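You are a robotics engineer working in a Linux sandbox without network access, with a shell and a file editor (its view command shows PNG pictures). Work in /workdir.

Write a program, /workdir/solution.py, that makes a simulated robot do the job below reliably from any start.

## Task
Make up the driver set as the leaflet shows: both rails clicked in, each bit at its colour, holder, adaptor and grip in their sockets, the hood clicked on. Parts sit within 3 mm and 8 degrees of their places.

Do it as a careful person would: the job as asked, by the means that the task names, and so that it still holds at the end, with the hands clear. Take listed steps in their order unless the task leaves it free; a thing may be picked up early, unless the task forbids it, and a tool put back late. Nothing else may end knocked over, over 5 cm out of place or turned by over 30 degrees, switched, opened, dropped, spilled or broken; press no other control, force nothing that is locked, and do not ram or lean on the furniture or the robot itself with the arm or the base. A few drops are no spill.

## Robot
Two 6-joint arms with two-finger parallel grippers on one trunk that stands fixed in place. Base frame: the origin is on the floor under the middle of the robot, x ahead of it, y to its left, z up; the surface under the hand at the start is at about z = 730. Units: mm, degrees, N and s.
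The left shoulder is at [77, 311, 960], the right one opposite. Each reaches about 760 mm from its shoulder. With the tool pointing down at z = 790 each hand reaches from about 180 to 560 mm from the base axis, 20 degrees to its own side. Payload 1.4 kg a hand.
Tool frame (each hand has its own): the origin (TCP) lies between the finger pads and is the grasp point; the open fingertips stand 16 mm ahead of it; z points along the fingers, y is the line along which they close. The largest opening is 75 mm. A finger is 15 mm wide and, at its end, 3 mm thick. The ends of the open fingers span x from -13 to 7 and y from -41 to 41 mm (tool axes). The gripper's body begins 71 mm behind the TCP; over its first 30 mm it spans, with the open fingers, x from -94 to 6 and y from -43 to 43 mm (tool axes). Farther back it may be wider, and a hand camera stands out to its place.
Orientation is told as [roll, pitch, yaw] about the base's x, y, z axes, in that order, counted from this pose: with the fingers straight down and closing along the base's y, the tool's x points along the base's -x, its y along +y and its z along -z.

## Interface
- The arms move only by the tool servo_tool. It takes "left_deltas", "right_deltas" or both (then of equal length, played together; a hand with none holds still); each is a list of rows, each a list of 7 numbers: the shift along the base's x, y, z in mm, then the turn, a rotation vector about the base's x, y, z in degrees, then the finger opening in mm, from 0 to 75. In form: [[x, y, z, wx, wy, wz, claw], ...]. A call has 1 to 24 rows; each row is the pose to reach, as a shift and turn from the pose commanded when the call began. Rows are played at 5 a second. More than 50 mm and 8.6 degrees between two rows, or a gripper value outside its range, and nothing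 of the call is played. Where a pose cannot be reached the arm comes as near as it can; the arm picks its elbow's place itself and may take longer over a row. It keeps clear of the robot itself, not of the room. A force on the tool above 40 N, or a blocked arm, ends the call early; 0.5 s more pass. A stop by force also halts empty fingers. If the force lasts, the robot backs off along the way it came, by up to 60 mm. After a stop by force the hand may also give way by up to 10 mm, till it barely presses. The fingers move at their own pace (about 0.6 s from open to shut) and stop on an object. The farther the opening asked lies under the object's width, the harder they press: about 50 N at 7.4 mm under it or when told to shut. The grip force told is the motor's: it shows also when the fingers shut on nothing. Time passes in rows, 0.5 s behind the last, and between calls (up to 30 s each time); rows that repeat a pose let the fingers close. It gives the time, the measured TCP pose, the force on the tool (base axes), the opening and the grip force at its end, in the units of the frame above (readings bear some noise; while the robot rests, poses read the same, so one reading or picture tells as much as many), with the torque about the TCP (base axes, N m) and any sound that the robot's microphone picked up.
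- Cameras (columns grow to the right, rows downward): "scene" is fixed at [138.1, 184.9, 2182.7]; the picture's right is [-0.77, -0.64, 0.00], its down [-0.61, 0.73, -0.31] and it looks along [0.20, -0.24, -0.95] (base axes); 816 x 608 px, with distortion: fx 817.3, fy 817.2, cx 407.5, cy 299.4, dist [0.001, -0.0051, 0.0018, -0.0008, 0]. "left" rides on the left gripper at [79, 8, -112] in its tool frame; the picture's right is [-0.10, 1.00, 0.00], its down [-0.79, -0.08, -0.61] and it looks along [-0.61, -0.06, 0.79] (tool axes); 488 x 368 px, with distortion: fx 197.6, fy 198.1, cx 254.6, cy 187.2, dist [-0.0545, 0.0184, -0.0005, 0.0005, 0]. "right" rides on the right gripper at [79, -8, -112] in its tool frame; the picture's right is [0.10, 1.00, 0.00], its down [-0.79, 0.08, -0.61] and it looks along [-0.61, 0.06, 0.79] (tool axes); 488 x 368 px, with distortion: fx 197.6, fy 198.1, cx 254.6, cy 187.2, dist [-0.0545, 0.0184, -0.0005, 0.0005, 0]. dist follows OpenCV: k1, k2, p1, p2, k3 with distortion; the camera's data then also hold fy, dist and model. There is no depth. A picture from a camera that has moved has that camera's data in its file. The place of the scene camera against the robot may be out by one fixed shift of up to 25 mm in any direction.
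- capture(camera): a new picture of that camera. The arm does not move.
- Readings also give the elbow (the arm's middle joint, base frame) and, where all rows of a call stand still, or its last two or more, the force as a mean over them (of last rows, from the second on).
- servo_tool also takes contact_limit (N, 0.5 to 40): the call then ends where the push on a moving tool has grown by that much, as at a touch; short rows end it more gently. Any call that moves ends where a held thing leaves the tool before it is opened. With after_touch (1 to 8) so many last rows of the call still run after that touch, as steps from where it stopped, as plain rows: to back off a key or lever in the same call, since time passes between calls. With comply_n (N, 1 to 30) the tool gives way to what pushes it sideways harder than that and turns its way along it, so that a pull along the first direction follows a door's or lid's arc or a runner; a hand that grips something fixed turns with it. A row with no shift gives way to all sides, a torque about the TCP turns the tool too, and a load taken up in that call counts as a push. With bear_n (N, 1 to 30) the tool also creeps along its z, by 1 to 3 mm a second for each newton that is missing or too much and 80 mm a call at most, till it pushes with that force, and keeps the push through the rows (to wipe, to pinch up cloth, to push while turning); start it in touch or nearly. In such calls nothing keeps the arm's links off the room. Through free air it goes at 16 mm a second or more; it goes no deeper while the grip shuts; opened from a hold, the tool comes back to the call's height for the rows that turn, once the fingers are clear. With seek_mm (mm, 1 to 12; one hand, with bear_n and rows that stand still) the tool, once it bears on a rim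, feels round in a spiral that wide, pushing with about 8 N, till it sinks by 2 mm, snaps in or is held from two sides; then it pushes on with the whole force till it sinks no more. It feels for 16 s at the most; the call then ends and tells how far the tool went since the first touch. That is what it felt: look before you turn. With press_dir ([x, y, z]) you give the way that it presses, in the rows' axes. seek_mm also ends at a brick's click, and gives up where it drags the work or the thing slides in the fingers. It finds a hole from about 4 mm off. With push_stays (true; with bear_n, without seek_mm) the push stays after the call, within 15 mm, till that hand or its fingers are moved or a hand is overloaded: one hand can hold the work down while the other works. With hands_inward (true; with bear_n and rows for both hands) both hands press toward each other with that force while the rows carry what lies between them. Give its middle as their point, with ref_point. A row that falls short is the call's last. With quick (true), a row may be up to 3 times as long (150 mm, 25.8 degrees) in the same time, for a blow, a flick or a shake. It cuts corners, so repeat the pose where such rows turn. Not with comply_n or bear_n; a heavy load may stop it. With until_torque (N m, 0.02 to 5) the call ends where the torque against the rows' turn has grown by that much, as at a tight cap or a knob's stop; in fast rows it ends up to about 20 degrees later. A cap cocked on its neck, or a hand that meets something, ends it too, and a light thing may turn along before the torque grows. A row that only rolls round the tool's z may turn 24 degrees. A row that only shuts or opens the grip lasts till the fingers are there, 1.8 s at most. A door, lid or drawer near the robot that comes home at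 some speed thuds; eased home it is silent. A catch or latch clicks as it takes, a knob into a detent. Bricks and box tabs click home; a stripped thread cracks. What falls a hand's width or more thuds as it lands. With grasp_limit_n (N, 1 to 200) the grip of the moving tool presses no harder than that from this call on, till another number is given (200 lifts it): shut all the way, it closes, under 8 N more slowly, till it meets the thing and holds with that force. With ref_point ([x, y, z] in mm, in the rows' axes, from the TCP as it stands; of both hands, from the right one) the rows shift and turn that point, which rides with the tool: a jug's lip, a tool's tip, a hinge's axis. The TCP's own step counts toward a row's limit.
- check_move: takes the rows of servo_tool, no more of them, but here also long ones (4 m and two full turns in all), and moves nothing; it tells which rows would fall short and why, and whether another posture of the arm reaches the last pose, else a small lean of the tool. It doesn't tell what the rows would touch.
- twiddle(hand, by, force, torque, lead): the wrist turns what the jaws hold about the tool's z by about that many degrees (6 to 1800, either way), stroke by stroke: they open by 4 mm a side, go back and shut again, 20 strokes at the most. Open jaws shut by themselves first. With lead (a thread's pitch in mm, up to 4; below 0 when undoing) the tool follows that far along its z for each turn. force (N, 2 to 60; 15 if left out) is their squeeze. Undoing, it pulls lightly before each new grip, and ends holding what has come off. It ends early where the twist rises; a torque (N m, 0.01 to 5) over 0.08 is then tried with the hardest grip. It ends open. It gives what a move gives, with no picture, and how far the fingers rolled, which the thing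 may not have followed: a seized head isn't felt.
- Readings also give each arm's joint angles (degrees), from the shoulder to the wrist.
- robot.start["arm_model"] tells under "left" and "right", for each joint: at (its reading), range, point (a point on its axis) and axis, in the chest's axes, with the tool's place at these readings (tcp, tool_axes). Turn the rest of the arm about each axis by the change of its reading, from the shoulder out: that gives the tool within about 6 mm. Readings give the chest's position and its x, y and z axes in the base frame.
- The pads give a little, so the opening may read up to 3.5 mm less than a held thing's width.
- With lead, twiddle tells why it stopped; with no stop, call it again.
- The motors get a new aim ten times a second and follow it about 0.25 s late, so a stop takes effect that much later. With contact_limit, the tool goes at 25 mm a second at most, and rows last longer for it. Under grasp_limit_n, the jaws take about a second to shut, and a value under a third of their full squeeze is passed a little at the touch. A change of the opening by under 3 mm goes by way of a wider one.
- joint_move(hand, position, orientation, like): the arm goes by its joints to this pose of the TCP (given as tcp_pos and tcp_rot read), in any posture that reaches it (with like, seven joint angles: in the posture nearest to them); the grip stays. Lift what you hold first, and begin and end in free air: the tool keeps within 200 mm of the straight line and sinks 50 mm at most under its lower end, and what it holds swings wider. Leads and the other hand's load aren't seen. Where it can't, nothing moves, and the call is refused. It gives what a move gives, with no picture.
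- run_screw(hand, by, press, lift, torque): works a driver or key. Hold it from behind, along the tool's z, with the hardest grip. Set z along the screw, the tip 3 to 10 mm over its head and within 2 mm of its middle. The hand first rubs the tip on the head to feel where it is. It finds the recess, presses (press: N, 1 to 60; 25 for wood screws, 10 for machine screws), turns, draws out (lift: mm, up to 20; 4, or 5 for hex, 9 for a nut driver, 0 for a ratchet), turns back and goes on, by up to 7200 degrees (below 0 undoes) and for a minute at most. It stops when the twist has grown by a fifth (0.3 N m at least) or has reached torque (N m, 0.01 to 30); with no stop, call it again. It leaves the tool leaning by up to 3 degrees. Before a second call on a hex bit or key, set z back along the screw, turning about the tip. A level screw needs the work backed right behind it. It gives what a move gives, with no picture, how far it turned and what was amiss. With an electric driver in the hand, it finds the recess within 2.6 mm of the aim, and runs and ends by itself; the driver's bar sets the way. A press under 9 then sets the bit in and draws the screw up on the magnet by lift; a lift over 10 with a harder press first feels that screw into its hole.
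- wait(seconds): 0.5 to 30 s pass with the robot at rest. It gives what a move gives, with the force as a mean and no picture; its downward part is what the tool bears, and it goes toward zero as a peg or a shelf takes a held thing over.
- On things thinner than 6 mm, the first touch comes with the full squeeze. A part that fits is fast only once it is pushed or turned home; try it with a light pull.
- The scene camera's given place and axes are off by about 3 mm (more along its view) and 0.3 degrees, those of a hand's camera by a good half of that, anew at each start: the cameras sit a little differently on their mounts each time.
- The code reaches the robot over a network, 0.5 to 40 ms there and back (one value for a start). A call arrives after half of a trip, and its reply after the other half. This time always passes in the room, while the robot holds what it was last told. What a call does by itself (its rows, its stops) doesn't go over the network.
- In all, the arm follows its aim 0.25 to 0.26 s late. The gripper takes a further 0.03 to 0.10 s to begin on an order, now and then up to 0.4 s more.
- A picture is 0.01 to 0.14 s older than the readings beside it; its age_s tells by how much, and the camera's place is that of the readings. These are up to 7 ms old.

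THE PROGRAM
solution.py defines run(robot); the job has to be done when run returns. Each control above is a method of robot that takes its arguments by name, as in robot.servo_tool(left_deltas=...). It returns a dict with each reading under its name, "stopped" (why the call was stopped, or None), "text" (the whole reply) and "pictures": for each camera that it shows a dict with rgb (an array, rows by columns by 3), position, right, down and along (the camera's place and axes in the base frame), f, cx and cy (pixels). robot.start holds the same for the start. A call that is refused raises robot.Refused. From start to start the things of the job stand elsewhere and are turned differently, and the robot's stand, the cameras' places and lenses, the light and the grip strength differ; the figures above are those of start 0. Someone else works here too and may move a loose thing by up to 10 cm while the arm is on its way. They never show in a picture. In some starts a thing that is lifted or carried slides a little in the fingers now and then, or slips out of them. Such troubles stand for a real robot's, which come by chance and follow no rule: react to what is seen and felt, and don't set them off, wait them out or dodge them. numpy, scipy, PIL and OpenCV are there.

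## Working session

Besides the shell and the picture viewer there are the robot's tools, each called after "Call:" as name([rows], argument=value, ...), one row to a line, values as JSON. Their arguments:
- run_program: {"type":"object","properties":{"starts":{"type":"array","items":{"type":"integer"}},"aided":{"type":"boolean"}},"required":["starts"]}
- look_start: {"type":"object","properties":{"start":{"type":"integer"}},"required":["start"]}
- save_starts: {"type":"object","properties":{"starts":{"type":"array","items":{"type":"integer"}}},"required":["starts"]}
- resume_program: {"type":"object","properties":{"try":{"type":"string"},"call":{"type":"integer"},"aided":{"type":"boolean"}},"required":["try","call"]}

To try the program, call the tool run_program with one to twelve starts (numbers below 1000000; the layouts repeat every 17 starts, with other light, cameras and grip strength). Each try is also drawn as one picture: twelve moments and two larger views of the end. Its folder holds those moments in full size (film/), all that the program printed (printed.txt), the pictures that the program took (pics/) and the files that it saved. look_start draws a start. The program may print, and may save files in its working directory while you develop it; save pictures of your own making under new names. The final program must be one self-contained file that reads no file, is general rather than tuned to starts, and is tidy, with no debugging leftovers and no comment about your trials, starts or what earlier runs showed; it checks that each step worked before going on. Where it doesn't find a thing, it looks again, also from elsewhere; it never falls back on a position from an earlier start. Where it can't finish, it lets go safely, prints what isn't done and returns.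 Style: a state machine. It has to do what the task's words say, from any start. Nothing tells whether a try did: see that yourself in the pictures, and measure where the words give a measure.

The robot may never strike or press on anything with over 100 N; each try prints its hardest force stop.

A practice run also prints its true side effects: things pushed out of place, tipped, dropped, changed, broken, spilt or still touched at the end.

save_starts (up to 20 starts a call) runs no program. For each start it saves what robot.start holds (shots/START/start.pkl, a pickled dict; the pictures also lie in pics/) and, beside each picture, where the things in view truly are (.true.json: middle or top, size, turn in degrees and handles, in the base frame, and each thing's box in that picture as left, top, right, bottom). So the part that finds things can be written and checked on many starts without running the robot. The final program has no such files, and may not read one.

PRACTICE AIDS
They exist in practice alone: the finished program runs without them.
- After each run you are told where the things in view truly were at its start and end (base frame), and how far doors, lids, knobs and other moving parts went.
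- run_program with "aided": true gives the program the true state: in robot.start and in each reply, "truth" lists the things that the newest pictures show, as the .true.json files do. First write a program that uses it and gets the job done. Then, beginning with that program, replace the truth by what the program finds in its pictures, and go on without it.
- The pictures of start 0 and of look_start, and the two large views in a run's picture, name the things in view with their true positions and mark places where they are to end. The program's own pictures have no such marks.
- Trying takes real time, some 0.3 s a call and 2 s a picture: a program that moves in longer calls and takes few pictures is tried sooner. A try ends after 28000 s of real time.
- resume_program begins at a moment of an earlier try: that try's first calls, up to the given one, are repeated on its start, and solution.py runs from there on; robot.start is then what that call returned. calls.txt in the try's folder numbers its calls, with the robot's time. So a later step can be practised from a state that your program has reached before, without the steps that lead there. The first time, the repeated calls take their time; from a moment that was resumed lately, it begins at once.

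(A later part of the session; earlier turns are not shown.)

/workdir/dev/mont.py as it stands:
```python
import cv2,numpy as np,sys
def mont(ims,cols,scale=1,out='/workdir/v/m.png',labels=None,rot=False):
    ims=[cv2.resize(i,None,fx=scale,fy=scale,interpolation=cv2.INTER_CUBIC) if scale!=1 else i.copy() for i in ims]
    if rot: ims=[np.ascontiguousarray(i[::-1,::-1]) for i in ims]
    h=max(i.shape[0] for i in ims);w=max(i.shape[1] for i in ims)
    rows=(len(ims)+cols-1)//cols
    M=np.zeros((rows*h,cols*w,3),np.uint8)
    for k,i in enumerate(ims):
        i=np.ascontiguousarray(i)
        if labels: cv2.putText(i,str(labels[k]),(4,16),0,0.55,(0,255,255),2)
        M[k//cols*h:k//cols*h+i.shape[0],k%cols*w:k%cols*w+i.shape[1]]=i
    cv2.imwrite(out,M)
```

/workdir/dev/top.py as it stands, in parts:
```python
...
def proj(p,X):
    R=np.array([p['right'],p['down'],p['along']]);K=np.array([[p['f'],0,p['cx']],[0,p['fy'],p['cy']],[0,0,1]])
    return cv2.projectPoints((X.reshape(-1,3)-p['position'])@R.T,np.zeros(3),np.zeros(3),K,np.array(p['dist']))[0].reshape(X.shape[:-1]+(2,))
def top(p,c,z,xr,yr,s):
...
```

View /workdir/v/a.png

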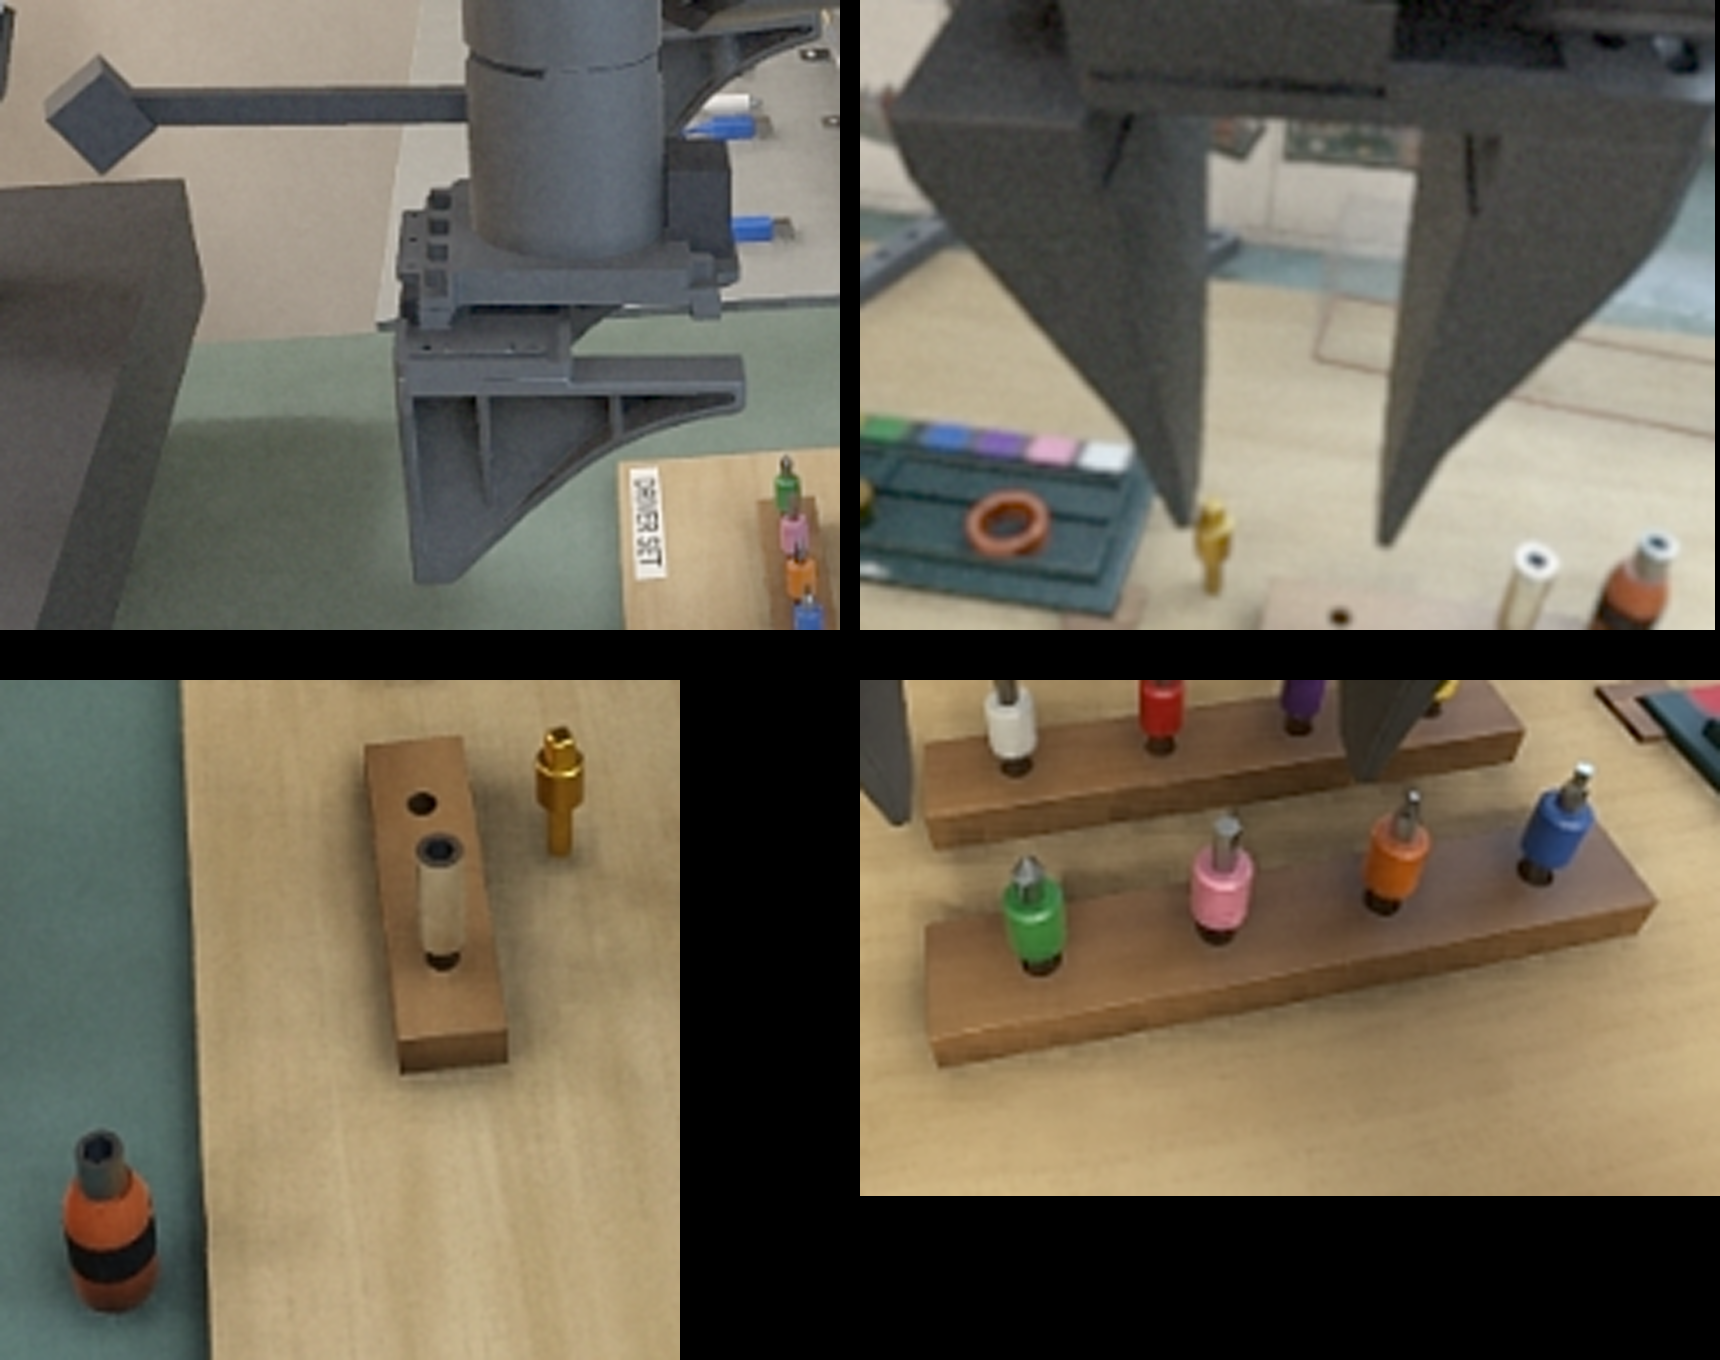

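```bash
cd /workdir; mkdir -p src; cat > src/10_geom.py <<'EOF'
import itertools

import cv2
import numpy as np
from scipy import ndimage
from scipy.spatial.transform import Rotation

# ---------------------------------------------------------------------------------------------
# Geometry. Poses are 4 x 4 matrices; lengths are in mm and angles in degrees.
# ---------------------------------------------------------------------------------------------

EX, EY, EZ = np.eye(3)
TOOL_DOWN = np.diag([-1.0, 1.0, -1.0])


def turn(vector):
    return cv2.Rodrigues(np.radians(np.asarray(vector, float)))[0]


def turn_of(matrix):
    return np.degrees(Rotation.from_matrix(matrix).as_rotvec())


def pose(place=(0, 0, 0), axes=None):
    out = np.eye(4)
    out[:3, 3] = place
    if axes is not None:
        out[:3, :3] = axes
    return out


def inverse(frame):
    return pose(-frame[:3, :3].T @ frame[:3, 3], frame[:3, :3].T)


def carry(frame, points):
    return np.asarray(points, float) @ frame[:3, :3].T + frame[:3, 3]


def shifted(frame, shift):
    return pose(frame[:3, 3] + shift, frame[:3, :3])


def nudged(frame, step):
    """The frame shifted by step[:3] and turned about its own origin by step[3:], in base axes."""
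    return pose(frame[:3, 3] + step[:3], turn(step[3:]) @ frame[:3, :3])


def step_between(start, end):
    return np.r_[end[:3, 3] - start[:3, 3], turn_of(end[:3, :3] @ start[:3, :3].T)]


def length(vector):
    return float(np.linalg.norm(vector))


def unit(vector):
    return vector / np.maximum(np.linalg.norm(vector, axis=-1, keepdims=True), 1e-9)


def azimuth(vector):
    return float(np.degrees(np.arctan2(vector[1], vector[0])))


def angle_between(a, b):
    return float(np.degrees(np.arccos(np.clip(unit(a) @ unit(b), -1, 1))))


def tool_axes(heading, lean, roll=0.0):
    """A tool that leans forward along the heading and is then rolled about its fingers."""
    return turn(EZ * heading) @ turn(-EY * lean) @ turn(EZ * roll) @ TOOL_DOWN
EOF
cat > src/20_solid.py <<'EOF'


# ---------------------------------------------------------------------------------------------
# Solid models: everything is made of convex pieces of one colour each.
# ---------------------------------------------------------------------------------------------

class Piece:
    """A convex solid between two rings of corners. The edges of a piece of trust 0 are not used."""

    def __init__(self, low, high, colour, side=None, trust=1.0):
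        low, high = np.asarray(low, float), np.asarray(high, float)
        count = len(low)
        self.corners = np.vstack([low, high])
        self.trust = trust
        here, ahead = np.arange(count), np.roll(np.arange(count), -1)
        walls = np.cross(high[ahead] - low, high - low[ahead])
        caps = [np.cross(ring - ring.mean(0), ring[ahead] - ring.mean(0)).sum(0) for ring in (low, high)]
        normals = unit(np.vstack([walls, caps]))
        centres = np.vstack([(low + high + low[ahead] + high[ahead]) / 4, low.mean(0), high.mean(0)])
        outward = np.sign(np.sum(normals * (centres - self.corners.mean(0)), axis=1))
        self.normals = normals * outward[:, None]
        self.offsets = np.sum(self.normals * centres, axis=1)
        self.colours = np.array([colour if side is None else side] * count + [colour] * 2, float)
        self.ends = np.vstack([np.c_[here, ahead], np.c_[here, ahead] + count, np.c_[ahead, ahead + count]])
        self.faces = np.vstack([np.c_[here, np.full(count, count)], np.c_[here, np.full(count, count + 1)],
                                np.c_[here, ahead]])
        self.sharp = np.r_[np.ones(2 * count, bool), np.full(count, count < 9)]


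def box(x, y, z, colour, side=None, trust=1.0):
    ring = np.array([(x[0], y[0]), (x[1], y[0]), (x[1], y[1]), (x[0], y[1])], float)
    return Piece(np.c_[ring, [z[0]] * 4], np.c_[ring, [z[1]] * 4], colour, side, trust)


def rod(width, z, colour, side=None, at=(0, 0), trust=1.0):
    """An upright cylinder, or a cone if two widths are given."""
    angles = np.arange(16) * np.pi / 8
    ring = np.c_[np.cos(angles), np.sin(angles)] * 0.5064
    low, high = (np.c_[ring * w + at, [h] * 16] for w, h in zip(np.broadcast_to(width, 2), z))
    return Piece(low, high, colour, side, trust)


def about(middle, size):
    return middle - size / 2, middle + size / 2


class Shape:
    """Pieces that move together, with their edges and faces gathered into arrays."""

    def __init__(self, pieces):
        self.pieces = pieces
        first_face = np.cumsum([0] + [len(p.normals) for p in pieces])
        self.first_corner = np.cumsum([0] + [len(p.corners) for p in pieces])[:-1]
        self.corners = np.vstack([p.corners for p in pieces])
        self.normals = np.vstack([p.normals for p in pieces])
        self.offsets = np.concatenate([p.offsets for p in pieces])
        self.ends = np.vstack([p.corners[p.ends] for p in pieces])
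        self.faces = np.vstack([p.faces + first for p, first in zip(pieces, first_face)])
        self.sharp = np.concatenate([p.sharp for p in pieces])
        self.trust = np.concatenate([np.full(len(p.ends), p.trust) for p in pieces])


class Body:
    """A shape at a pose. play: how far the pose may be out (x, y, z, then turns); None if fixed."""

    def __init__(self, shape, frame, play=None, on_hand=False, used=True):
        self.shape, self.frame, self.play, self.on_hand, self.used = shape, frame, play, on_hand, used
        self.seen = self.match = 0.0
EOF
cat > src/30_vision.py <<'EOF'


# ---------------------------------------------------------------------------------------------
# Vision: the edges of the models are matched to the edges in a picture.
# ---------------------------------------------------------------------------------------------

TAP = 0.5                                   # spacing of the readings across an edge, px
TAPS = (np.arange(16) - 7.5) * TAP
NEAR = 15.0                                 # nothing closer to a camera is looked at
UNKNOWN = (78, 100, 92)                     # colour taken for what no model covers: the table


def slope_filter(count, blur):
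    """Takes readings across an edge to their blurred slope."""
    gaps = (np.arange(count - 1)[:, None] - np.arange(count - 1)[None, :]) * TAP
    smooth = np.exp(-0.5 * (gaps / blur) ** 2) * TAP / (blur * np.sqrt(2 * np.pi))
    return (smooth @ np.diff(np.eye(count), axis=0) / TAP).astype(np.float32)


class View:
    """An undistorted picture. Its camera sits at mount on a carrier (a tool) whose pose is frame."""

    def __init__(self, picture, frame=None, mount=None):
        lens = np.array([[picture["f"], 0, picture["cx"]], [0, picture.get("fy", picture["f"]), picture["cy"]],
                         [0, 0, 1]])
        rows, columns = picture["rgb"].shape[:2]
        self.f, self.centre = float(picture["f"]), np.array([picture["cx"] + 16.0, picture["cy"] + 12.0])
        plain = np.array([[self.f, 0, self.centre[0]], [0, self.f, self.centre[1]], [0, 0, 1]])
        mx, my = cv2.initUndistortRectifyMap(lens, np.asarray(picture.get("dist", np.zeros(5)), float), None,
                                             plain, (columns + 32, rows + 24), cv2.CV_32FC1)
        self.image = cv2.remap(picture["rgb"].astype(np.float32), mx, my, cv2.INTER_CUBIC,
                               borderMode=cv2.BORDER_REPLICATE).clip(0, 255)
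        self.valid = (mx > 4) & (my > 4) & (mx < columns - 5) & (my < rows - 5)
        self.frame = camera_pose(picture) if frame is None else frame
        self.mount = np.eye(4) if mount is None else mount
        self.play = None

    @property
    def camera(self):
        return self.frame @ self.mount

    def placing(self, body):
        """The pose of a body in the camera's frame."""
        return inverse(self.mount if body.on_hand else self.camera) @ body.frame

    def pixels(self, points):
        return points[..., :2] / np.maximum(points[..., 2:], NEAR) * self.f + self.centre

    def project(self, points):
        return self.pixels(carry(inverse(self.camera), points))

    def inside(self, pixels):
        at = np.clip(np.round(pixels), 0, np.array(self.valid.shape[::-1]) - 1).astype(int)
        return self.valid[at[..., 1], at[..., 0]]

    def read(self, pixels, image=None):
        grid = pixels.astype(np.float32)
        return cv2.remap(self.image if image is None else image, grid[..., 0], grid[..., 1], cv2.INTER_LINEAR,
                         borderMode=cv2.BORDER_REPLICATE)

    def ground(self, pixels, height):
        """Where the rays of these pixels meet a level plane."""
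        flat = (np.asarray(pixels, float) - self.centre) / self.f
        rays = np.concatenate([flat, np.ones(flat.shape[:-1] + (1,))], -1) @ self.camera[:3, :3].T
        return self.camera[:3, 3] + rays * (height - self.camera[2, 3]) / rays[..., 2:]

    def cast(self, bodies, pixels):
        """What the models show at these pixels: colour, depth, the body's number and its trust."""
        u, v = pixels.reshape(-1, 2).T.astype(np.float32)
        rays = np.c_[(u - self.centre[0]) / self.f, (v - self.centre[1]) / self.f, np.ones(len(u))]
        colour = np.tile(np.float32(UNKNOWN), (len(u), 1))
        depth, owner, trust = np.full(len(u), 1e5), np.full(len(u), -1), np.ones(len(u))
        for number, body in enumerate(bodies):
            placing = self.placing(body)
            eye = inverse(placing)[:3, 3]
            corners = carry(placing, body.shape.corners)
            drawn, first = self.pixels(corners), body.shape.first_corner
            low, high = np.minimum.reduceat(drawn, first), np.maximum.reduceat(drawn, first)
            cut = np.minimum.reduceat(corners[:, 2], first) < NEAR
            low[cut], high[cut] = -1e5, 1e5
            wanted = ((np.maximum.reduceat(corners[:, 2], first) > NEAR) & (low[:, 0] < u.max())
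                      & (high[:, 0] > u.min()) & (low[:, 1] < v.max()) & (high[:, 1] > v.min()))
            for k in np.flatnonzero(wanted):
                piece = body.shape.pieces[k]
                near = np.flatnonzero((u > low[k, 0]) & (u < high[k, 0]) & (v > low[k, 1]) & (v < high[k, 1]))
                if not len(near):
                    continue
                rate = (piece.normals @ placing[:3, :3].T) @ rays[near].T + 1e-12
                reach = (piece.offsets - piece.normals @ eye)[:, None] / rate
                entries = np.where(rate < 0, reach, -1e9)
                entry = entries.max(0)
                hit = (entry < np.where(rate > 0, reach, 1e9).min(0)) & (entry > 0) & (entry < depth[near])
                near = near[hit]
                colour[near] = piece.colours[entries[:, hit].argmax(0)]
                depth[near], owner[near], trust[near] = entry[hit], number, piece.trust
        size = pixels.shape[:-1]
        return colour.reshape(size + (3,)), depth.reshape(size), owner.reshape(size), trust.reshape(size)


def camera_pose(picture):
    axes = np.column_stack([picture["right"], picture["down"], picture["along"]])
    return pose(picture["position"], Rotation.from_matrix(axes).as_matrix())


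class Edges:
    """Points on the model edges that a view should show, with the change of colour across each."""

    def __init__(self, view, bodies, spacing=3.0):
        found = [self.along_edges(view, body, spacing) + (number,) for number, body in enumerate(bodies)
                 if body.used]
        local, seen, across, weight = (np.concatenate([f[k] for f in found]) for k in range(4))
        owner = np.concatenate([np.full(len(f[0]), f[4]) for f in found])
        keep = np.zeros(len(local), bool)
        slope = np.zeros((len(local), len(TAPS) - 1, 3), np.float32)
        pixels = view.pixels(seen)
        if len(local):
            colour, depth, shown, trust = view.cast(bodies, pixels[:, None] + TAPS[:, None] * across[:, None])
            gap = np.abs(depth[:, 7:9] - seen[:, 2:]) < 1.0 + 2.0 * seen[:, 2:] / view.f
            keep = (gap & (shown[:, 7:9] == owner[:, None])).any(1) & (trust[:, 3:-3].min(1) > 0)
            keep &= np.linalg.norm(colour[:, 7] - colour[:, 8], axis=1) > 12
            slope = slope_filter(len(TAPS), 0.9) @ colour
            slope *= np.exp(-0.5 * ((TAPS[1:] - TAP / 2) / 1.6) ** 2).astype(np.float32)[:, None]
        self.local, self.pixels, self.across = local[keep], pixels[keep], across[keep]
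        self.weight, self.owner, self.slope = weight[keep], owner[keep], slope[keep]

    @staticmethod
    def along_edges(view, body, spacing):
        shape, placing = body.shape, view.placing(body)
        facing = (shape.normals @ inverse(placing)[:3, 3] > shape.offsets)[shape.faces]
        ends = carry(placing, shape.ends)
        drawn = (facing[:, 0] != facing[:, 1]) | (shape.sharp & facing[:, 0])
        drawn &= (shape.trust > 0) & (ends[:, :, 2].max(1) > NEAR)
        ends, trust = ends[drawn], shape.trust[drawn]
        run = ends[:, 1] - ends[:, 0]
        for k in (0, 1):
            behind = ends[:, k, 2] < NEAR
            ends[behind, k] += run[behind] * ((NEAR - ends[behind, k, 2]) / run[behind, 2])[:, None]
        flat = view.pixels(ends)
        span = np.linalg.norm(flat[:, 1] - flat[:, 0], axis=1)
        gap = np.where(span > 150, 2.5 * spacing, spacing)
        counts = np.diff(np.floor(np.r_[0, np.cumsum(span / gap)] + 0.5)).astype(int)
        edge = np.repeat(np.arange(len(span)), counts)
        share = (np.arange(len(edge)) - np.repeat(np.cumsum(counts) - counts, counts) + 0.5) / counts[edge]
        near, far = (1 - share) / ends[edge, 0, 2], share / ends[edge, 1, 2]
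        seen = (ends[edge, 0] * near[:, None] + ends[edge, 1] * far[:, None]) / (near + far)[:, None]
        across = unit(flat[:, 1] - flat[:, 0])[edge][:, ::-1] * [1, -1]
        keep = view.inside(view.pixels(seen))
        return carry(inverse(placing), seen[keep]), seen[keep], across[keep], trust[edge][keep]

    def match(self, view, reach):
        """For each point: how far across its edge the picture shows it, and how alike (0 to 1)."""
        steps = int(round(reach / TAP))
        line = (np.arange(len(TAPS) + 2 * steps) - 7.5 - steps) * TAP
        colour = view.read(self.pixels[:, None] + line[:, None] * self.across[:, None])
        slope = slope_filter(len(line), 0.5) @ colour
        windows = np.lib.stride_tricks.sliding_window_view(slope, len(TAPS) - 1, axis=1)
        wanted = self.slope / np.linalg.norm(self.slope, axis=(1, 2), keepdims=True)
        answer = np.einsum("nsct,ntc->ns", windows, wanted)
        taper = np.exp(-0.5 * ((TAPS[1:] - TAP / 2) / 2.2) ** 2)
        power = np.einsum("nsct,t->ns", windows ** 2, taper)
        floor = 4.0 + 0.12 * np.linalg.norm(self.slope, axis=(1, 2))[:, None]
        alike = answer / np.sqrt(power + floor ** 2)
        peaks = (answer[:, 1:-1] >= answer[:, :-2]) & (answer[:, 1:-1] >= answer[:, 2:])
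        liking = np.where(peaks, alike[:, 1:-1] - 0.12 * (np.arange(1 - steps, steps) / steps) ** 2, -1)
        best, rows = liking.argmax(1) + 1, np.arange(len(liking))
        left, middle, right = (answer[rows, best + k] for k in (-1, 0, 1))
        fine = np.clip((right - left) / np.maximum(2 * (2 * middle - left - right), 1e-6), -0.5, 0.5)
        return (best - steps + fine) * TAP, np.where(liking.max(1) > -1, alike[rows, best], 0).clip(0, 1)

    def motion(self, view, bodies, free):
        """Where the points are drawn now, and how they move in the picture with each free pose."""
        seen = np.zeros((len(self.local), 3))
        moves = np.zeros((len(self.local), 3, 6 * len(free)))
        for number, body in enumerate(bodies):
            rows = np.flatnonzero(self.owner == number)
            if not len(rows):
                continue
            seen[rows] = carry(view.placing(body), self.local[rows])
            placed = carry(body.frame, self.local[rows])
            back = (view.mount if body.on_hand else view.camera)[:3, :3].T
            for k, item in enumerate(free):
                if item is body or (item is view and not body.on_hand):
                    arm = np.radians(placed - item.frame[:3, 3])
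                    spin = np.stack([np.cross(axis, arm) for axis in np.eye(3)], axis=2)
                    both = np.concatenate([np.broadcast_to(np.eye(3), spin.shape), spin], axis=2)
                    moves[rows, :, 6 * k:6 * k + 6] = back @ both * (1 if item is body else -1)
        depth = np.maximum(seen[:, 2], NEAR)[:, None, None]
        return view.pixels(seen), view.f * (moves[:, :2] - seen[:, :2, None] / depth * moves[:, 2:]) / depth


def stiffness(play):
    """Weights of a pose's prior, from six spreads or from a full matrix of weights."""
    play = np.asarray(play, float)
    return np.diag(1 / play ** 2) if play.ndim == 1 else play


def fit(views, bodies, reaches=(4.0, 2.0), priors=None):
    """Moves the free views and bodies till the models' edges lie on those of the pictures."""
    free = [item for item in views + bodies if item.play is not None]
    priors = priors or {}
    priors = [priors.get(item, item.frame) for item in free]
    held = np.zeros((6 * len(free),) * 2)
    for k, item in enumerate(free):
        held[6 * k:6 * k + 6, 6 * k:6 * k + 6] = stiffness(item.play)
    normal = held
    for reach in reaches:
        found = []
        for view in views:
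            edges = Edges(view, bodies)
            if len(edges.local):
                offset, alike = edges.match(view, reach)
                found.append((view, edges, np.sum(edges.pixels * edges.across, axis=1) + offset, alike))
        tally = np.zeros((len(bodies), 2))
        for width in np.linspace(reach + 0.5, max(0.4 * reach, 1.0), 4):
            normal = held.copy()
            pull = held @ np.concatenate([step_between(i.frame, p) for i, p in zip(free, priors)] or [[]])
            tally[:] = 0
            for view, edges, target, alike in found:
                pixels, moves = edges.motion(view, bodies, free)
                slope = np.einsum("nc,nck->nk", edges.across, moves)
                miss = target - np.sum(pixels * edges.across, axis=1)
                good = np.clip((alike - 0.35) / 0.4, 0, 1)
                weight = edges.weight * good * np.clip(1 - (miss / width) ** 2, 0, 1) ** 2 / (0.5 * width) ** 2
                normal += slope.T @ (slope * weight[:, None])
                pull += slope.T @ (miss * weight)
                np.add.at(tally, edges.owner, edges.weight[:, None] * np.c_[np.ones(len(miss)),
                                                                            good * (np.abs(miss) < 1.0)])
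            if free:
                for item, step in zip(free, np.linalg.solve(normal, pull).reshape(-1, 6)):
                    item.frame = nudged(item.frame, step)
    for body, (seen, matched) in zip(bodies, tally):
        body.seen, body.match = seen, matched / max(seen, 1e-6)
    if free:
        spread = np.linalg.inv(normal)
        for k, item in enumerate(free):
            item.spread = spread[6 * k:6 * k + 6, 6 * k:6 * k + 6]


def slope_images(view, blur):
    """The picture's slopes to the right and downward, scaled so that a clear edge has length 1."""
    soft = cv2.GaussianBlur(view.image, (0, 0), blur)
    both = np.dstack([cv2.Sobel(soft, cv2.CV_32F, 1, 0), cv2.Sobel(soft, cv2.CV_32F, 0, 1)]) / 8
    size = np.sqrt(np.sum(both ** 2, axis=2, keepdims=True))
    return both / (size + 7.0 / blur) * view.valid[..., None]


def edge_score(slopes, edges, pixels):
    """For each guess of where the edge points are drawn: how well the picture agrees, up to 1."""
    wanted = unit(edges.slope.sum(1))
    wanted = np.c_[wanted * edges.across[:, :1], wanted * edges.across[:, 1:]] * edges.weight[:, None]
    at = np.clip(pixels + 0.5, 0, np.array(slopes.shape[1::-1]) - 1).astype(np.int32)
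    there = slopes.reshape(-1, 6)[at[..., 1] * slopes.shape[1] + at[..., 0]]
    return there.reshape(len(at), -1) @ wanted.ravel().astype(np.float32) / edges.weight.sum()


def search(view, bodies, item, rounds=(4.0, 2.5, 1.5)):
    """Tries many poses of one view or body within its play and keeps the one that fits best."""
    edges = Edges(view, bodies, spacing=6.0 if item is view else 2.5)
    if len(edges.local) < 8:
        return
    pixels, moves = edges.motion(view, bodies, [item])
    moves = moves.reshape(-1, 6).astype(np.float32)
    held = stiffness(item.play)
    chance = np.random.default_rng(0)
    centre, scatter = np.zeros(6), np.linalg.inv(held) * 1.5
    for blur in rounds:
        slopes = slope_images(view, blur)
        for _ in range(2):
            steps = np.vstack([centre, chance.multivariate_normal(centre, scatter, 500)])
            drawn = pixels.astype(np.float32) + (steps.astype(np.float32) @ moves.T).reshape(len(steps), -1, 2)
            score = edge_score(slopes, edges, drawn) - 0.002 * np.sum(steps @ held * steps, axis=1)
            best = steps[np.argsort(-score)[:20]]
            centre, scatter = best[0], np.cov(best.T) + 0.05 * scatter
    item.frame = nudged(item.frame, centre)
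EOF
cat > dev/pmodel.py <<'EOF'
# parametric model, used only to measure the parts
from lib import *
P0=dict(plate=4.,px=34.,pw=13.,pl=18.,p1=14.,pitch=22.,sx=-14.,s1=60.,s2=0.,s3=-60.,sd=16.,sh=19.,sh2=19.,hole=7.5,gd=27.,gi=22.,gh=15.,
  cbx=49.,cby=112.,cbl=24.,cbw=7.5,cbh=3.,rl=170.,rw=28.,rh=14.,ry=240.,rhole=9.,stl=105.,stw=28.,sth=14.,sty=-207.5,sthy=-180.,
  lx=-88.,ly=330.,lw=14.,ll=110.,cw=82.,cl=208.,c0=20.,c1=36.,cd=12.,shank=6.4)
WOOD=(175,145,95);TEAL=(24,44,50);BR=(125,88,58);BRS=(78,52,30)
COL=dict(red=(170,28,32),orange=(215,105,35),yellow=(205,180,40),green=(35,115,55),blue=(35,72,160),purple=(85,50,145),pink=(210,125,165),white=(205,210,215))
def board(P):
    g=type('o',(),P);ps=[box((-100,180),(-400,400),(-10,0),WOOD,(120,90,50),0.5),box(about(0,g.cw),about(0,g.cl),(0,g.plate),TEAL,(12,24,26))]
    ys=[g.p1+g.pitch*k for k in (3,2,1,0)];ys+=[-y for y in ys[::-1]]
    for y,c in zip(ys,COL.values()): ps.append(box(about(g.px,g.pw),about(y,g.pl),(g.plate,g.plate+.05),c))
    for y,c,s,d,h,i in ((g.s1,(150,150,150),(45,55,55),g.sd,g.sh,g.hole),(g.s2,(160,135,45),(45,48,20),g.sd,g.sh2,g.hole),(g.s3,(190,90,55),(120,50,28),g.gd,g.gh,g.gi)):
        ps+=[rod(d,(g.plate,h),c,s,(g.sx,y)),rod(i,(h,h+.05),(20,22,22),None,(g.sx,y))]
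    for a in(1,-1):
        for b in (1,-1):
            ps+=[box(sorted((a*g.cbx,a*(g.cbx-g.cbl))),sorted((b*g.cby,b*(g.cby-g.cbw))),(0,g.cbh),BR,BRS),box(sorted((a*g.cbx,a*(g.cbx-g.cbw))),sorted((b*g.cby,b*(g.cby-g.cbl))),(0,g.cbh),BR,BRS)]
    for x in(-20,40):
        ps.append(box(about(x,g.rw),about(g.ry,g.rl),(0,g.rh),BR,BRS))
        for y in (180,220,260,300): ps.append(rod(g.rhole,(g.rh,g.rh+.05),(30,20,12),None,(x,y)))
    ps.append(box(about(-35,g.stw),about(g.sty,g.stl),(0,g.sth),BR,BRS))
    for y in(g.sthy,-235): ps.append(rod(g.rhole,(g.sth,g.sth+.05),(30,20,12),None,(-35,y)))
    ps.append(box(about(g.lx,g.lw),about(g.ly,g.ll),(0,.05),(205,200,190)))
    for (x,y),c in zip([(40,260),(-20,220),(40,180),(-20,300),(-20,180),(40,220),(-20,260),(40,300)],COL.values()):
        ps+=[rod(g.shank,(0,g.c0),(55,45,35),None,(x,y),0.3),rod(g.cd,(g.c0,g.c1),c,None,(x,y)),rod(g.shank,(g.c1,48),(95,90,85),None,(x,y),0.1)]
    return Shape(ps)
def hand(opening):
    ps=[box((-100,12),(-75,75),(-135,-52),(40,40,42),None,0)]
    for s in(1,-1):
        y=opening/2
        ps.append(Piece([(-100,s*(y-2),-56),(10,s*(y-2),-56),(10,s*(y+32),-56),(-100,s*(y+32),-56)],[(-10,s*(y-2),18),(8,s*(y-2),18),(8,s*(y+5),18),(-10,s*(y+5),18)],(40,40,42),None,0))
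    return Shape(ps)
EOF
cat > dev/lib.py <<'EOF'
import glob,pickle,json,sys,time,os
for _f in sorted(glob.glob('/workdir/src/*.py')): exec(compile(open(_f).read(),_f,'exec'))
from mont import mont
np.set_printoptions(precision=2,suppress=True,linewidth=180)
CASE={0:(520,-130),1:(470,-80),2:(520,-30),3:(470,-130),4:(470,-80),5:(520,-80),6:(470,-130),7:(470,20),8:(470,-80),9:(470,-30),10:(470,-30),11:(470,20),12:(520,20),13:(470,-80),14:(520,-130),15:(470,-130),16:(470,20)}
def tcp(o,side): return pose(o[side+'_tcp_pos'],Rotation.from_euler('xyz',o[side+'_tcp_rot'],degrees=True).as_matrix()@TOOL_DOWN)
def overlay(view,bodies,scale=3,crop=None,rot=True,gamma=0.8):
    im=(255*(view.image/255)**gamma).astype(np.uint8)[:,:,::-1]
    im=cv2.resize(im,None,fx=scale,fy=scale,interpolation=cv2.INTER_CUBIC)
    e=Edges(view,bodies)
    if len(e.local):
        off,al=e.match(view,2.)
        for p,o,a in zip(e.pixels,off,al):
            c=(0,255,0) if a>.55 and abs(o)<.5 else (0,255,255) if a>.55 and abs(o)<1 else (0,0,255)
            cv2.circle(im,tuple(np.round(((p+.5)*scale-.5)*4).astype(int)),4,c,-1,cv2.LINE_AA,2)
    if crop is not None:
        x0,y0,x1,y1=[max(0,int(v*scale)) for v in crop];im=im[y0:y1,x0:x1]
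    return np.ascontiguousarray(im[::-1,::-1] if rot else im)
EOF
cat > dev/t1.py <<'EOF'
from pmodel import *
B=board(P0);out=[];ims=[]
for run,s in [('002',0)]+[('003',k) for k in (1,3,4,6,8,13)]:
    L=pickle.load(open(f'/workdir/runs/{run}_start{s}/log.pkl','rb'))
    for k,o in enumerate(L):
        (cam,pic),=o['pictures'].items()
        if cam=='scene': continue
        T=tcp(o,cam);v=View(pic,T,inverse(T)@camera_pose(pic));v.play=[6,6,8,2.5,2.5,2.5]
        bs=[Body(B,pose(CASE[s]+(740,))),Body(hand(o[cam+'_opening']),np.eye(4),on_hand=True,used=False)]
        t=time.time();search(v,bs,v);t1=time.time();fit([v],bs,(5,3,2),{v:T});t2=time.time()
        if s in(0,4,13): print(s,k,cam[0],T[:3,3],step_between(T,v.frame),'%d %.2f'%(bs[0].seen,bs[0].match),'%.2f %.2f'%(t1-t,t2-t1))
        out.append((s,cam,pic,o[cam+'_opening'],T,v.frame,bs[0].match,o[cam+'_joint angles']))
        if s==4 and k in(3,5,6,9): ims.append(overlay(v,bs,2,(40,10,480,250)))
pickle.dump(out,open('/workdir/v/loc.pkl','wb'))
mont(ims,2,1,'/workdir/v/a.png')
EOF
cd dev; python3 t1.py
```

```text
Traceback (most recent call last):
  File "/workdir/dev/t1.py", line 8, in <module>
    T=tcp(o,cam);v=View(pic,T,inverse(T)@camera_pose(pic));v.play=[6,6,8,2.5,2.5,2.5]
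  File "/workdir/dev/lib.py", line 6, in tcp
    def tcp(o,side): return pose(o[side+'_tcp_pos'],Rotation.from_euler('xyz',o[side+'_tcp_rot'],degrees=True).as_matrix()@TOOL_DOWN)
                                 ~^^^^^^^^^^^^^^^^^
KeyError: 'right_tcp_pos'
```

View /workdir/v/a.png

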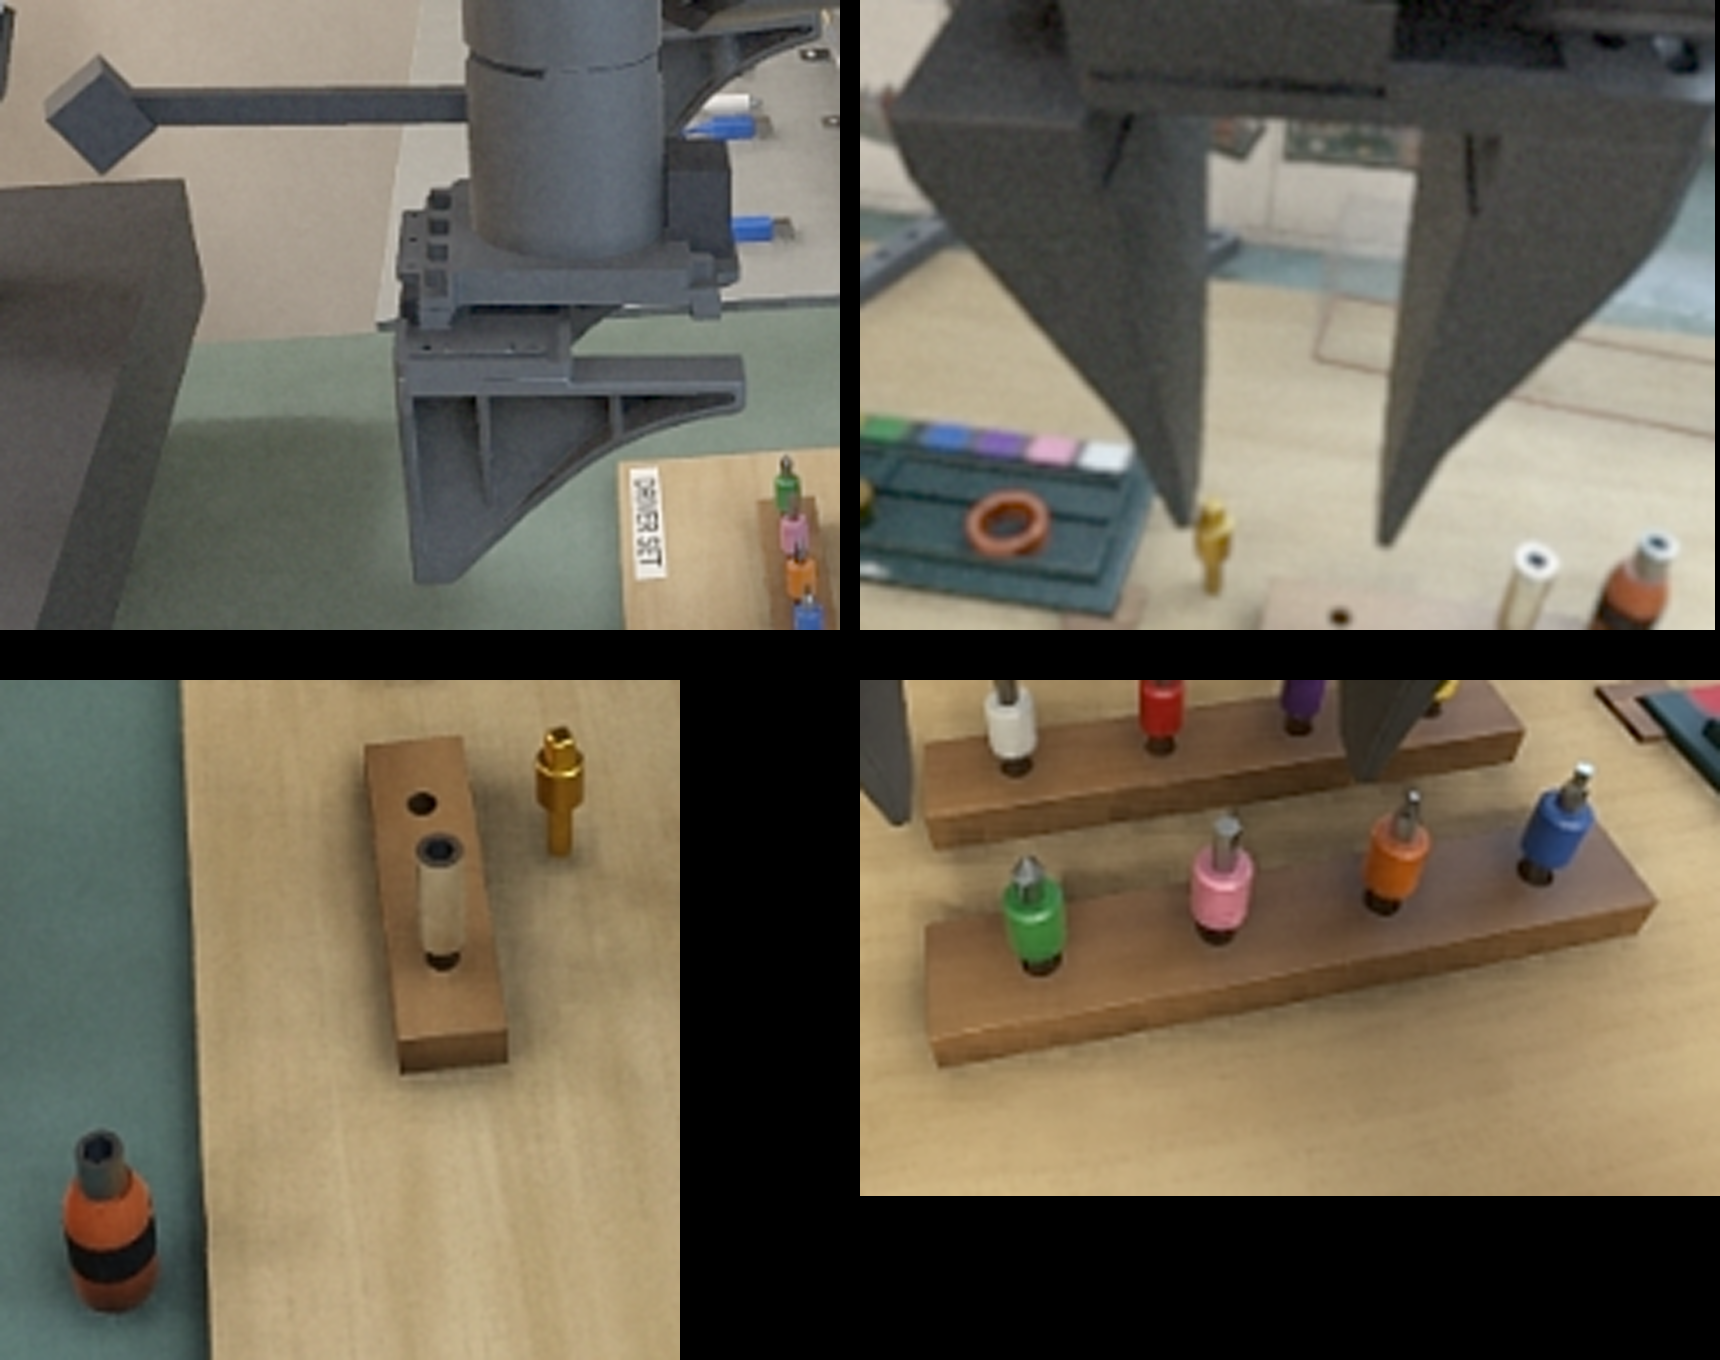

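```bash
cd /workdir/dev; python3 - <<'EOF'
from lib import *
for s in (0,1,2,3):
    st=pickle.load(open(f'/workdir/shots/{s}/start.pkl','rb'))
    for c in('left','right'):
        M=inverse(tcp(st,c))@camera_pose(st['pictures'][c]);print(s,c,M[:3,3],np.round(M[:3,:3].T.ravel()*100,1),st['pictures'][c]['cx'],st['pictures'][c]['dist'][:2])
L=pickle.load(open('/workdir/runs/002_start0/log.pkl','rb'));print(L[0].keys())
EOF
sed -i 's|T=tcp(o,cam);v=View(pic,T,inverse(T)@camera_pose(pic))|M=inverse(tcp(st,cam))@camera_pose(st["pictures"][cam]);T=camera_pose(pic)@inverse(M);v=View(pic,T,M);op={11:0,12:12,13:30,15:30,16:0}.get(k,75) if s==0 else 75|; s|o\[cam+._opening.\]|op|g; s|,o\[cam+._joint angles.\]|,M|; s|    for k,o in enumerate(L):|    st=pickle.load(open(f"/workdir/shots/{s}/start.pkl","rb"))\n    for k,o in enumerate(L):|' t1.py; python3 t1.py
```

```text
0 left [  79.44    7.84 -112.28] [ -9.9  99.5   0.1 -78.7  -7.7 -61.2 -60.9  -6.1  79.1] 254.6 [-0.05  0.02]
0 right [  77.72   -7.45 -112.59] [  9.6  99.5   0.1 -78.8   7.7 -61.1 -60.8   5.8  79.2] 254.6 [-0.05  0.02]
1 left [  78.67    7.3  -112.45] [ -9.5  99.5  -0.1 -78.6  -7.6 -61.4 -61.1  -5.8  79. ] 254.6 [-0.05  0.02]
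1 right [  79.9    -7.25 -112.39] [ 10.   99.5  -0.1 -78.6   7.9 -61.3 -61.    6.2  79. ] 254.6 [-0.05  0.02]
2 left [  79.19    8.55 -112.21] [ -9.7  99.5   0.2 -78.8  -7.6 -61.2 -60.9  -6.1  79.1] 254.6 [-0.05  0.02]
2 right [  77.73   -8.7  -112.33] [  9.8  99.5   0.1 -78.7   7.8 -61.2 -60.9   5.9  79.1] 254.6 [-0.05  0.02]
3 left [  78.7     7.5  -112.32] [ -9.7  99.5  -0.1 -78.8  -7.7 -61.1 -60.8  -5.8  79.2] 254.6 [-0.05  0.02]
3 right [  80.19   -7.65 -112.3 ] [  9.8  99.5  -0.2 -78.8   7.6 -61.  -60.7   6.1  79.2] 254.6 [-0.05  0.02]
dict_keys(['stopped', 'text', 'taken', 'truth', 'pictures'])
0 0 r [ 394.57 -198.48  902.6 ] [-0.98  0.18  4.4  -1.08 -2.26  3.07] 710 0.80 0.13 0.06
0 1 r [ 482.83 -130.96  855.26] [ 1.09  3.53  3.26 -0.9  -2.99  3.87] 1196 0.82 0.14 0.08
0 2 r [ 492.31 -130.54  813.98] [-2.02  6.17  4.42 -1.   -2.35  3.05] 1090 0.78 0.12 0.07
0 3 r [ 510.38 -131.74  787.67] [-6.11  1.89 -2.58 -1.56 -0.33  2.64] 971 0.64 0.12 0.06
0 4 r [522.61 -91.94 809.55] [-0.37  2.81  2.36 -1.25 -2.23  1.36] 1227 0.69 0.12 0.07
0 5 r [ 517.04 -170.39  787.63] [ 2.06  8.33  2.63 -0.66  0.08  2.41] 718 0.67 0.10 0.07
0 6 r [ 502.27 -198.07  832.55] [ 2.65  7.51  2.65 -0.44  0.2   1.8 ] 673 0.75 0.09 0.06
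0 7 r [ 481.48 -302.99  844.54] [ 1.05  3.19  2.98 -2.18 -2.08  3.85] 823 0.74 0.09 0.04
0 8 r [ 483.43 -388.93  844.54] [ 1.2   3.51  3.09 -2.33 -1.74  2.  ] 690 0.77 0.08 0.03
0 9 r [ 566.97 -389.07  876.47] [-6.74  2.15  2.32 -3.28 -1.59  1.79] 299 0.77 0.06 0.02
0 10 r [ 636.13 -200.14  825.03] [-3.36  2.49  3.04 -2.26 -3.43  1.99] 200 0.84 0.06 0.02
0 11 r [ 407.39 -297.78  897.97] [ 7.66  4.47  1.5  -1.62 -3.2   2.97] 925 0.82 0.10 0.06
0 12 r [ 404.25 -298.04  897.42] [ 0.65  2.94  2.29 -1.57 -2.13  2.89] 874 0.83 0.10 0.06
0 13 r [ 404.14 -297.97  897.31] [ 0.72  2.9   2.4  -1.52 -2.11  2.85] 845 0.82 0.09 0.06
0 14 l [412.42 202.5  900.07] [-1.15  5.2   2.66  3.21  0.41  0.71] 742 0.78 0.10 0.06
0 15 l [485.72 134.68 831.67] [-2.51  4.73  3.03  3.61  0.11  1.43] 1006 0.71 0.13 0.08
0 16 l [488.74 133.69 833.87] [-0.26  3.19  1.14  3.45 -0.09  1.53] 1013 0.71 0.12 0.07
4 1 r [445.16 -77.83 838.85] [ 2.18 -5.81 -2.49 -1.71  2.78  1.61] 1177 0.80 0.12 0.07
4 2 r [456.42 -34.65 826.6 ] [ 3.99 -9.27 -4.22 -2.08  2.43  0.66] 1126 0.75 0.12 0.08
4 3 r [ 459.02 -132.9   805.01] [ 2.62 -7.81 -3.48 -1.43  3.02  0.84] 986 0.69 0.10 0.07
4 4 r [ 467.81 -142.76  802.  ] [ 5.97 -5.99 -5.43 -1.17  5.32  0.67] 572 0.67 0.09 0.06
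4 5 r [468.88 -77.85 820.92] [ 8.02 -6.03 -3.38 -1.13  5.07  2.23] 581 0.75 0.08 0.06
4 6 r [ 442.85 -282.01  831.2 ] [ 0.88  0.11 -2.35 -0.63  3.41  1.13] 748 0.74 0.10 0.05
4 7 r [ 438.62 -178.37  890.59] [ 1.89 -1.91 -2.78 -0.96  3.02  1.55] 1051 0.81 0.10 0.06
4 8 l [433.58 123.14 860.36] [ 1.12 -3.33 -0.58 -1.73 -0.79 -1.38] 1049 0.77 0.12 0.07
4 9 l [441.09  63.33 837.14] [-0.8  -4.2  -1.07 -1.48 -0.41 -1.72] 1150 0.75 0.12 0.08
4 10 l [444.04 -16.45 832.61] [ 1.11 -3.48 -1.12 -1.43 -0.08 -1.43] 993 0.67 0.11 0.06
4 11 l [441.85 200.8  828.82] [ 1.82 -1.57  0.06 -0.95 -0.94 -0.56] 966 0.71 0.10 0.07
4 12 l [469.39  22.93 853.94] [-1.92 -6.57 -2.35 -1.17 -0.62 -0.75] 580 0.73 0.09 0.05
13 1 r [444.98 -79.22 837.65] [ 1.1  -7.33 -4.83 -1.09  4.06  0.63] 1126 0.80 0.12 0.07
13 2 r [458.62 -34.57 824.9 ] [  1.94 -10.24  -7.13  -1.56   3.79   0.3 ] 1107 0.75 0.10 0.07
13 3 r [ 461.25 -133.09  806.65] [ 0.48 -7.11 -6.03 -0.64  4.21  0.27] 966 0.70 0.11 0.07
13 4 r [ 470.13 -144.69  802.86] [ -2.68  -5.11 -10.88  -1.35   3.2   -0.48] 563 0.67 0.08 0.05
13 5 r [471.32 -76.92 820.57] [ 2.69 -6.92 -8.33 -0.96  6.22  1.04] 589 0.75 0.08 0.06
13 6 r [ 443.72 -282.34  833.34] [ 0.63  1.28 -4.09  0.72  4.39  0.38] 775 0.76 0.08 0.04
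13 7 r [ 435.49 -178.58  889.18] [-0.11 -2.61 -5.24 -0.13  4.19  0.61] 1026 0.82 0.09 0.06
13 8 l [435.41 120.79 862.02] [-1.68 -4.74  5.28 -2.52 -2.87  1.7 ] 1120 0.78 0.10 0.08
13 9 l [445.44  61.68 836.23] [-2.78 -5.09  5.19 -2.86 -2.52  1.51] 1158 0.73 0.12 0.07
13 10 l [444.83 -18.66 835.32] [-3.41 -5.15  5.4  -3.23 -1.8   1.48] 1036 0.75 0.10 0.06
13 11 l [444.38 199.64 827.65] [-0.38 -1.54  6.17 -1.3  -3.39  2.59] 1013 0.74 0.09 0.07
13 12 l [468.1   19.73 855.3 ] [-3.72 -6.    4.45 -2.99 -2.27  2.09] 569 0.78 0.07 0.04
```

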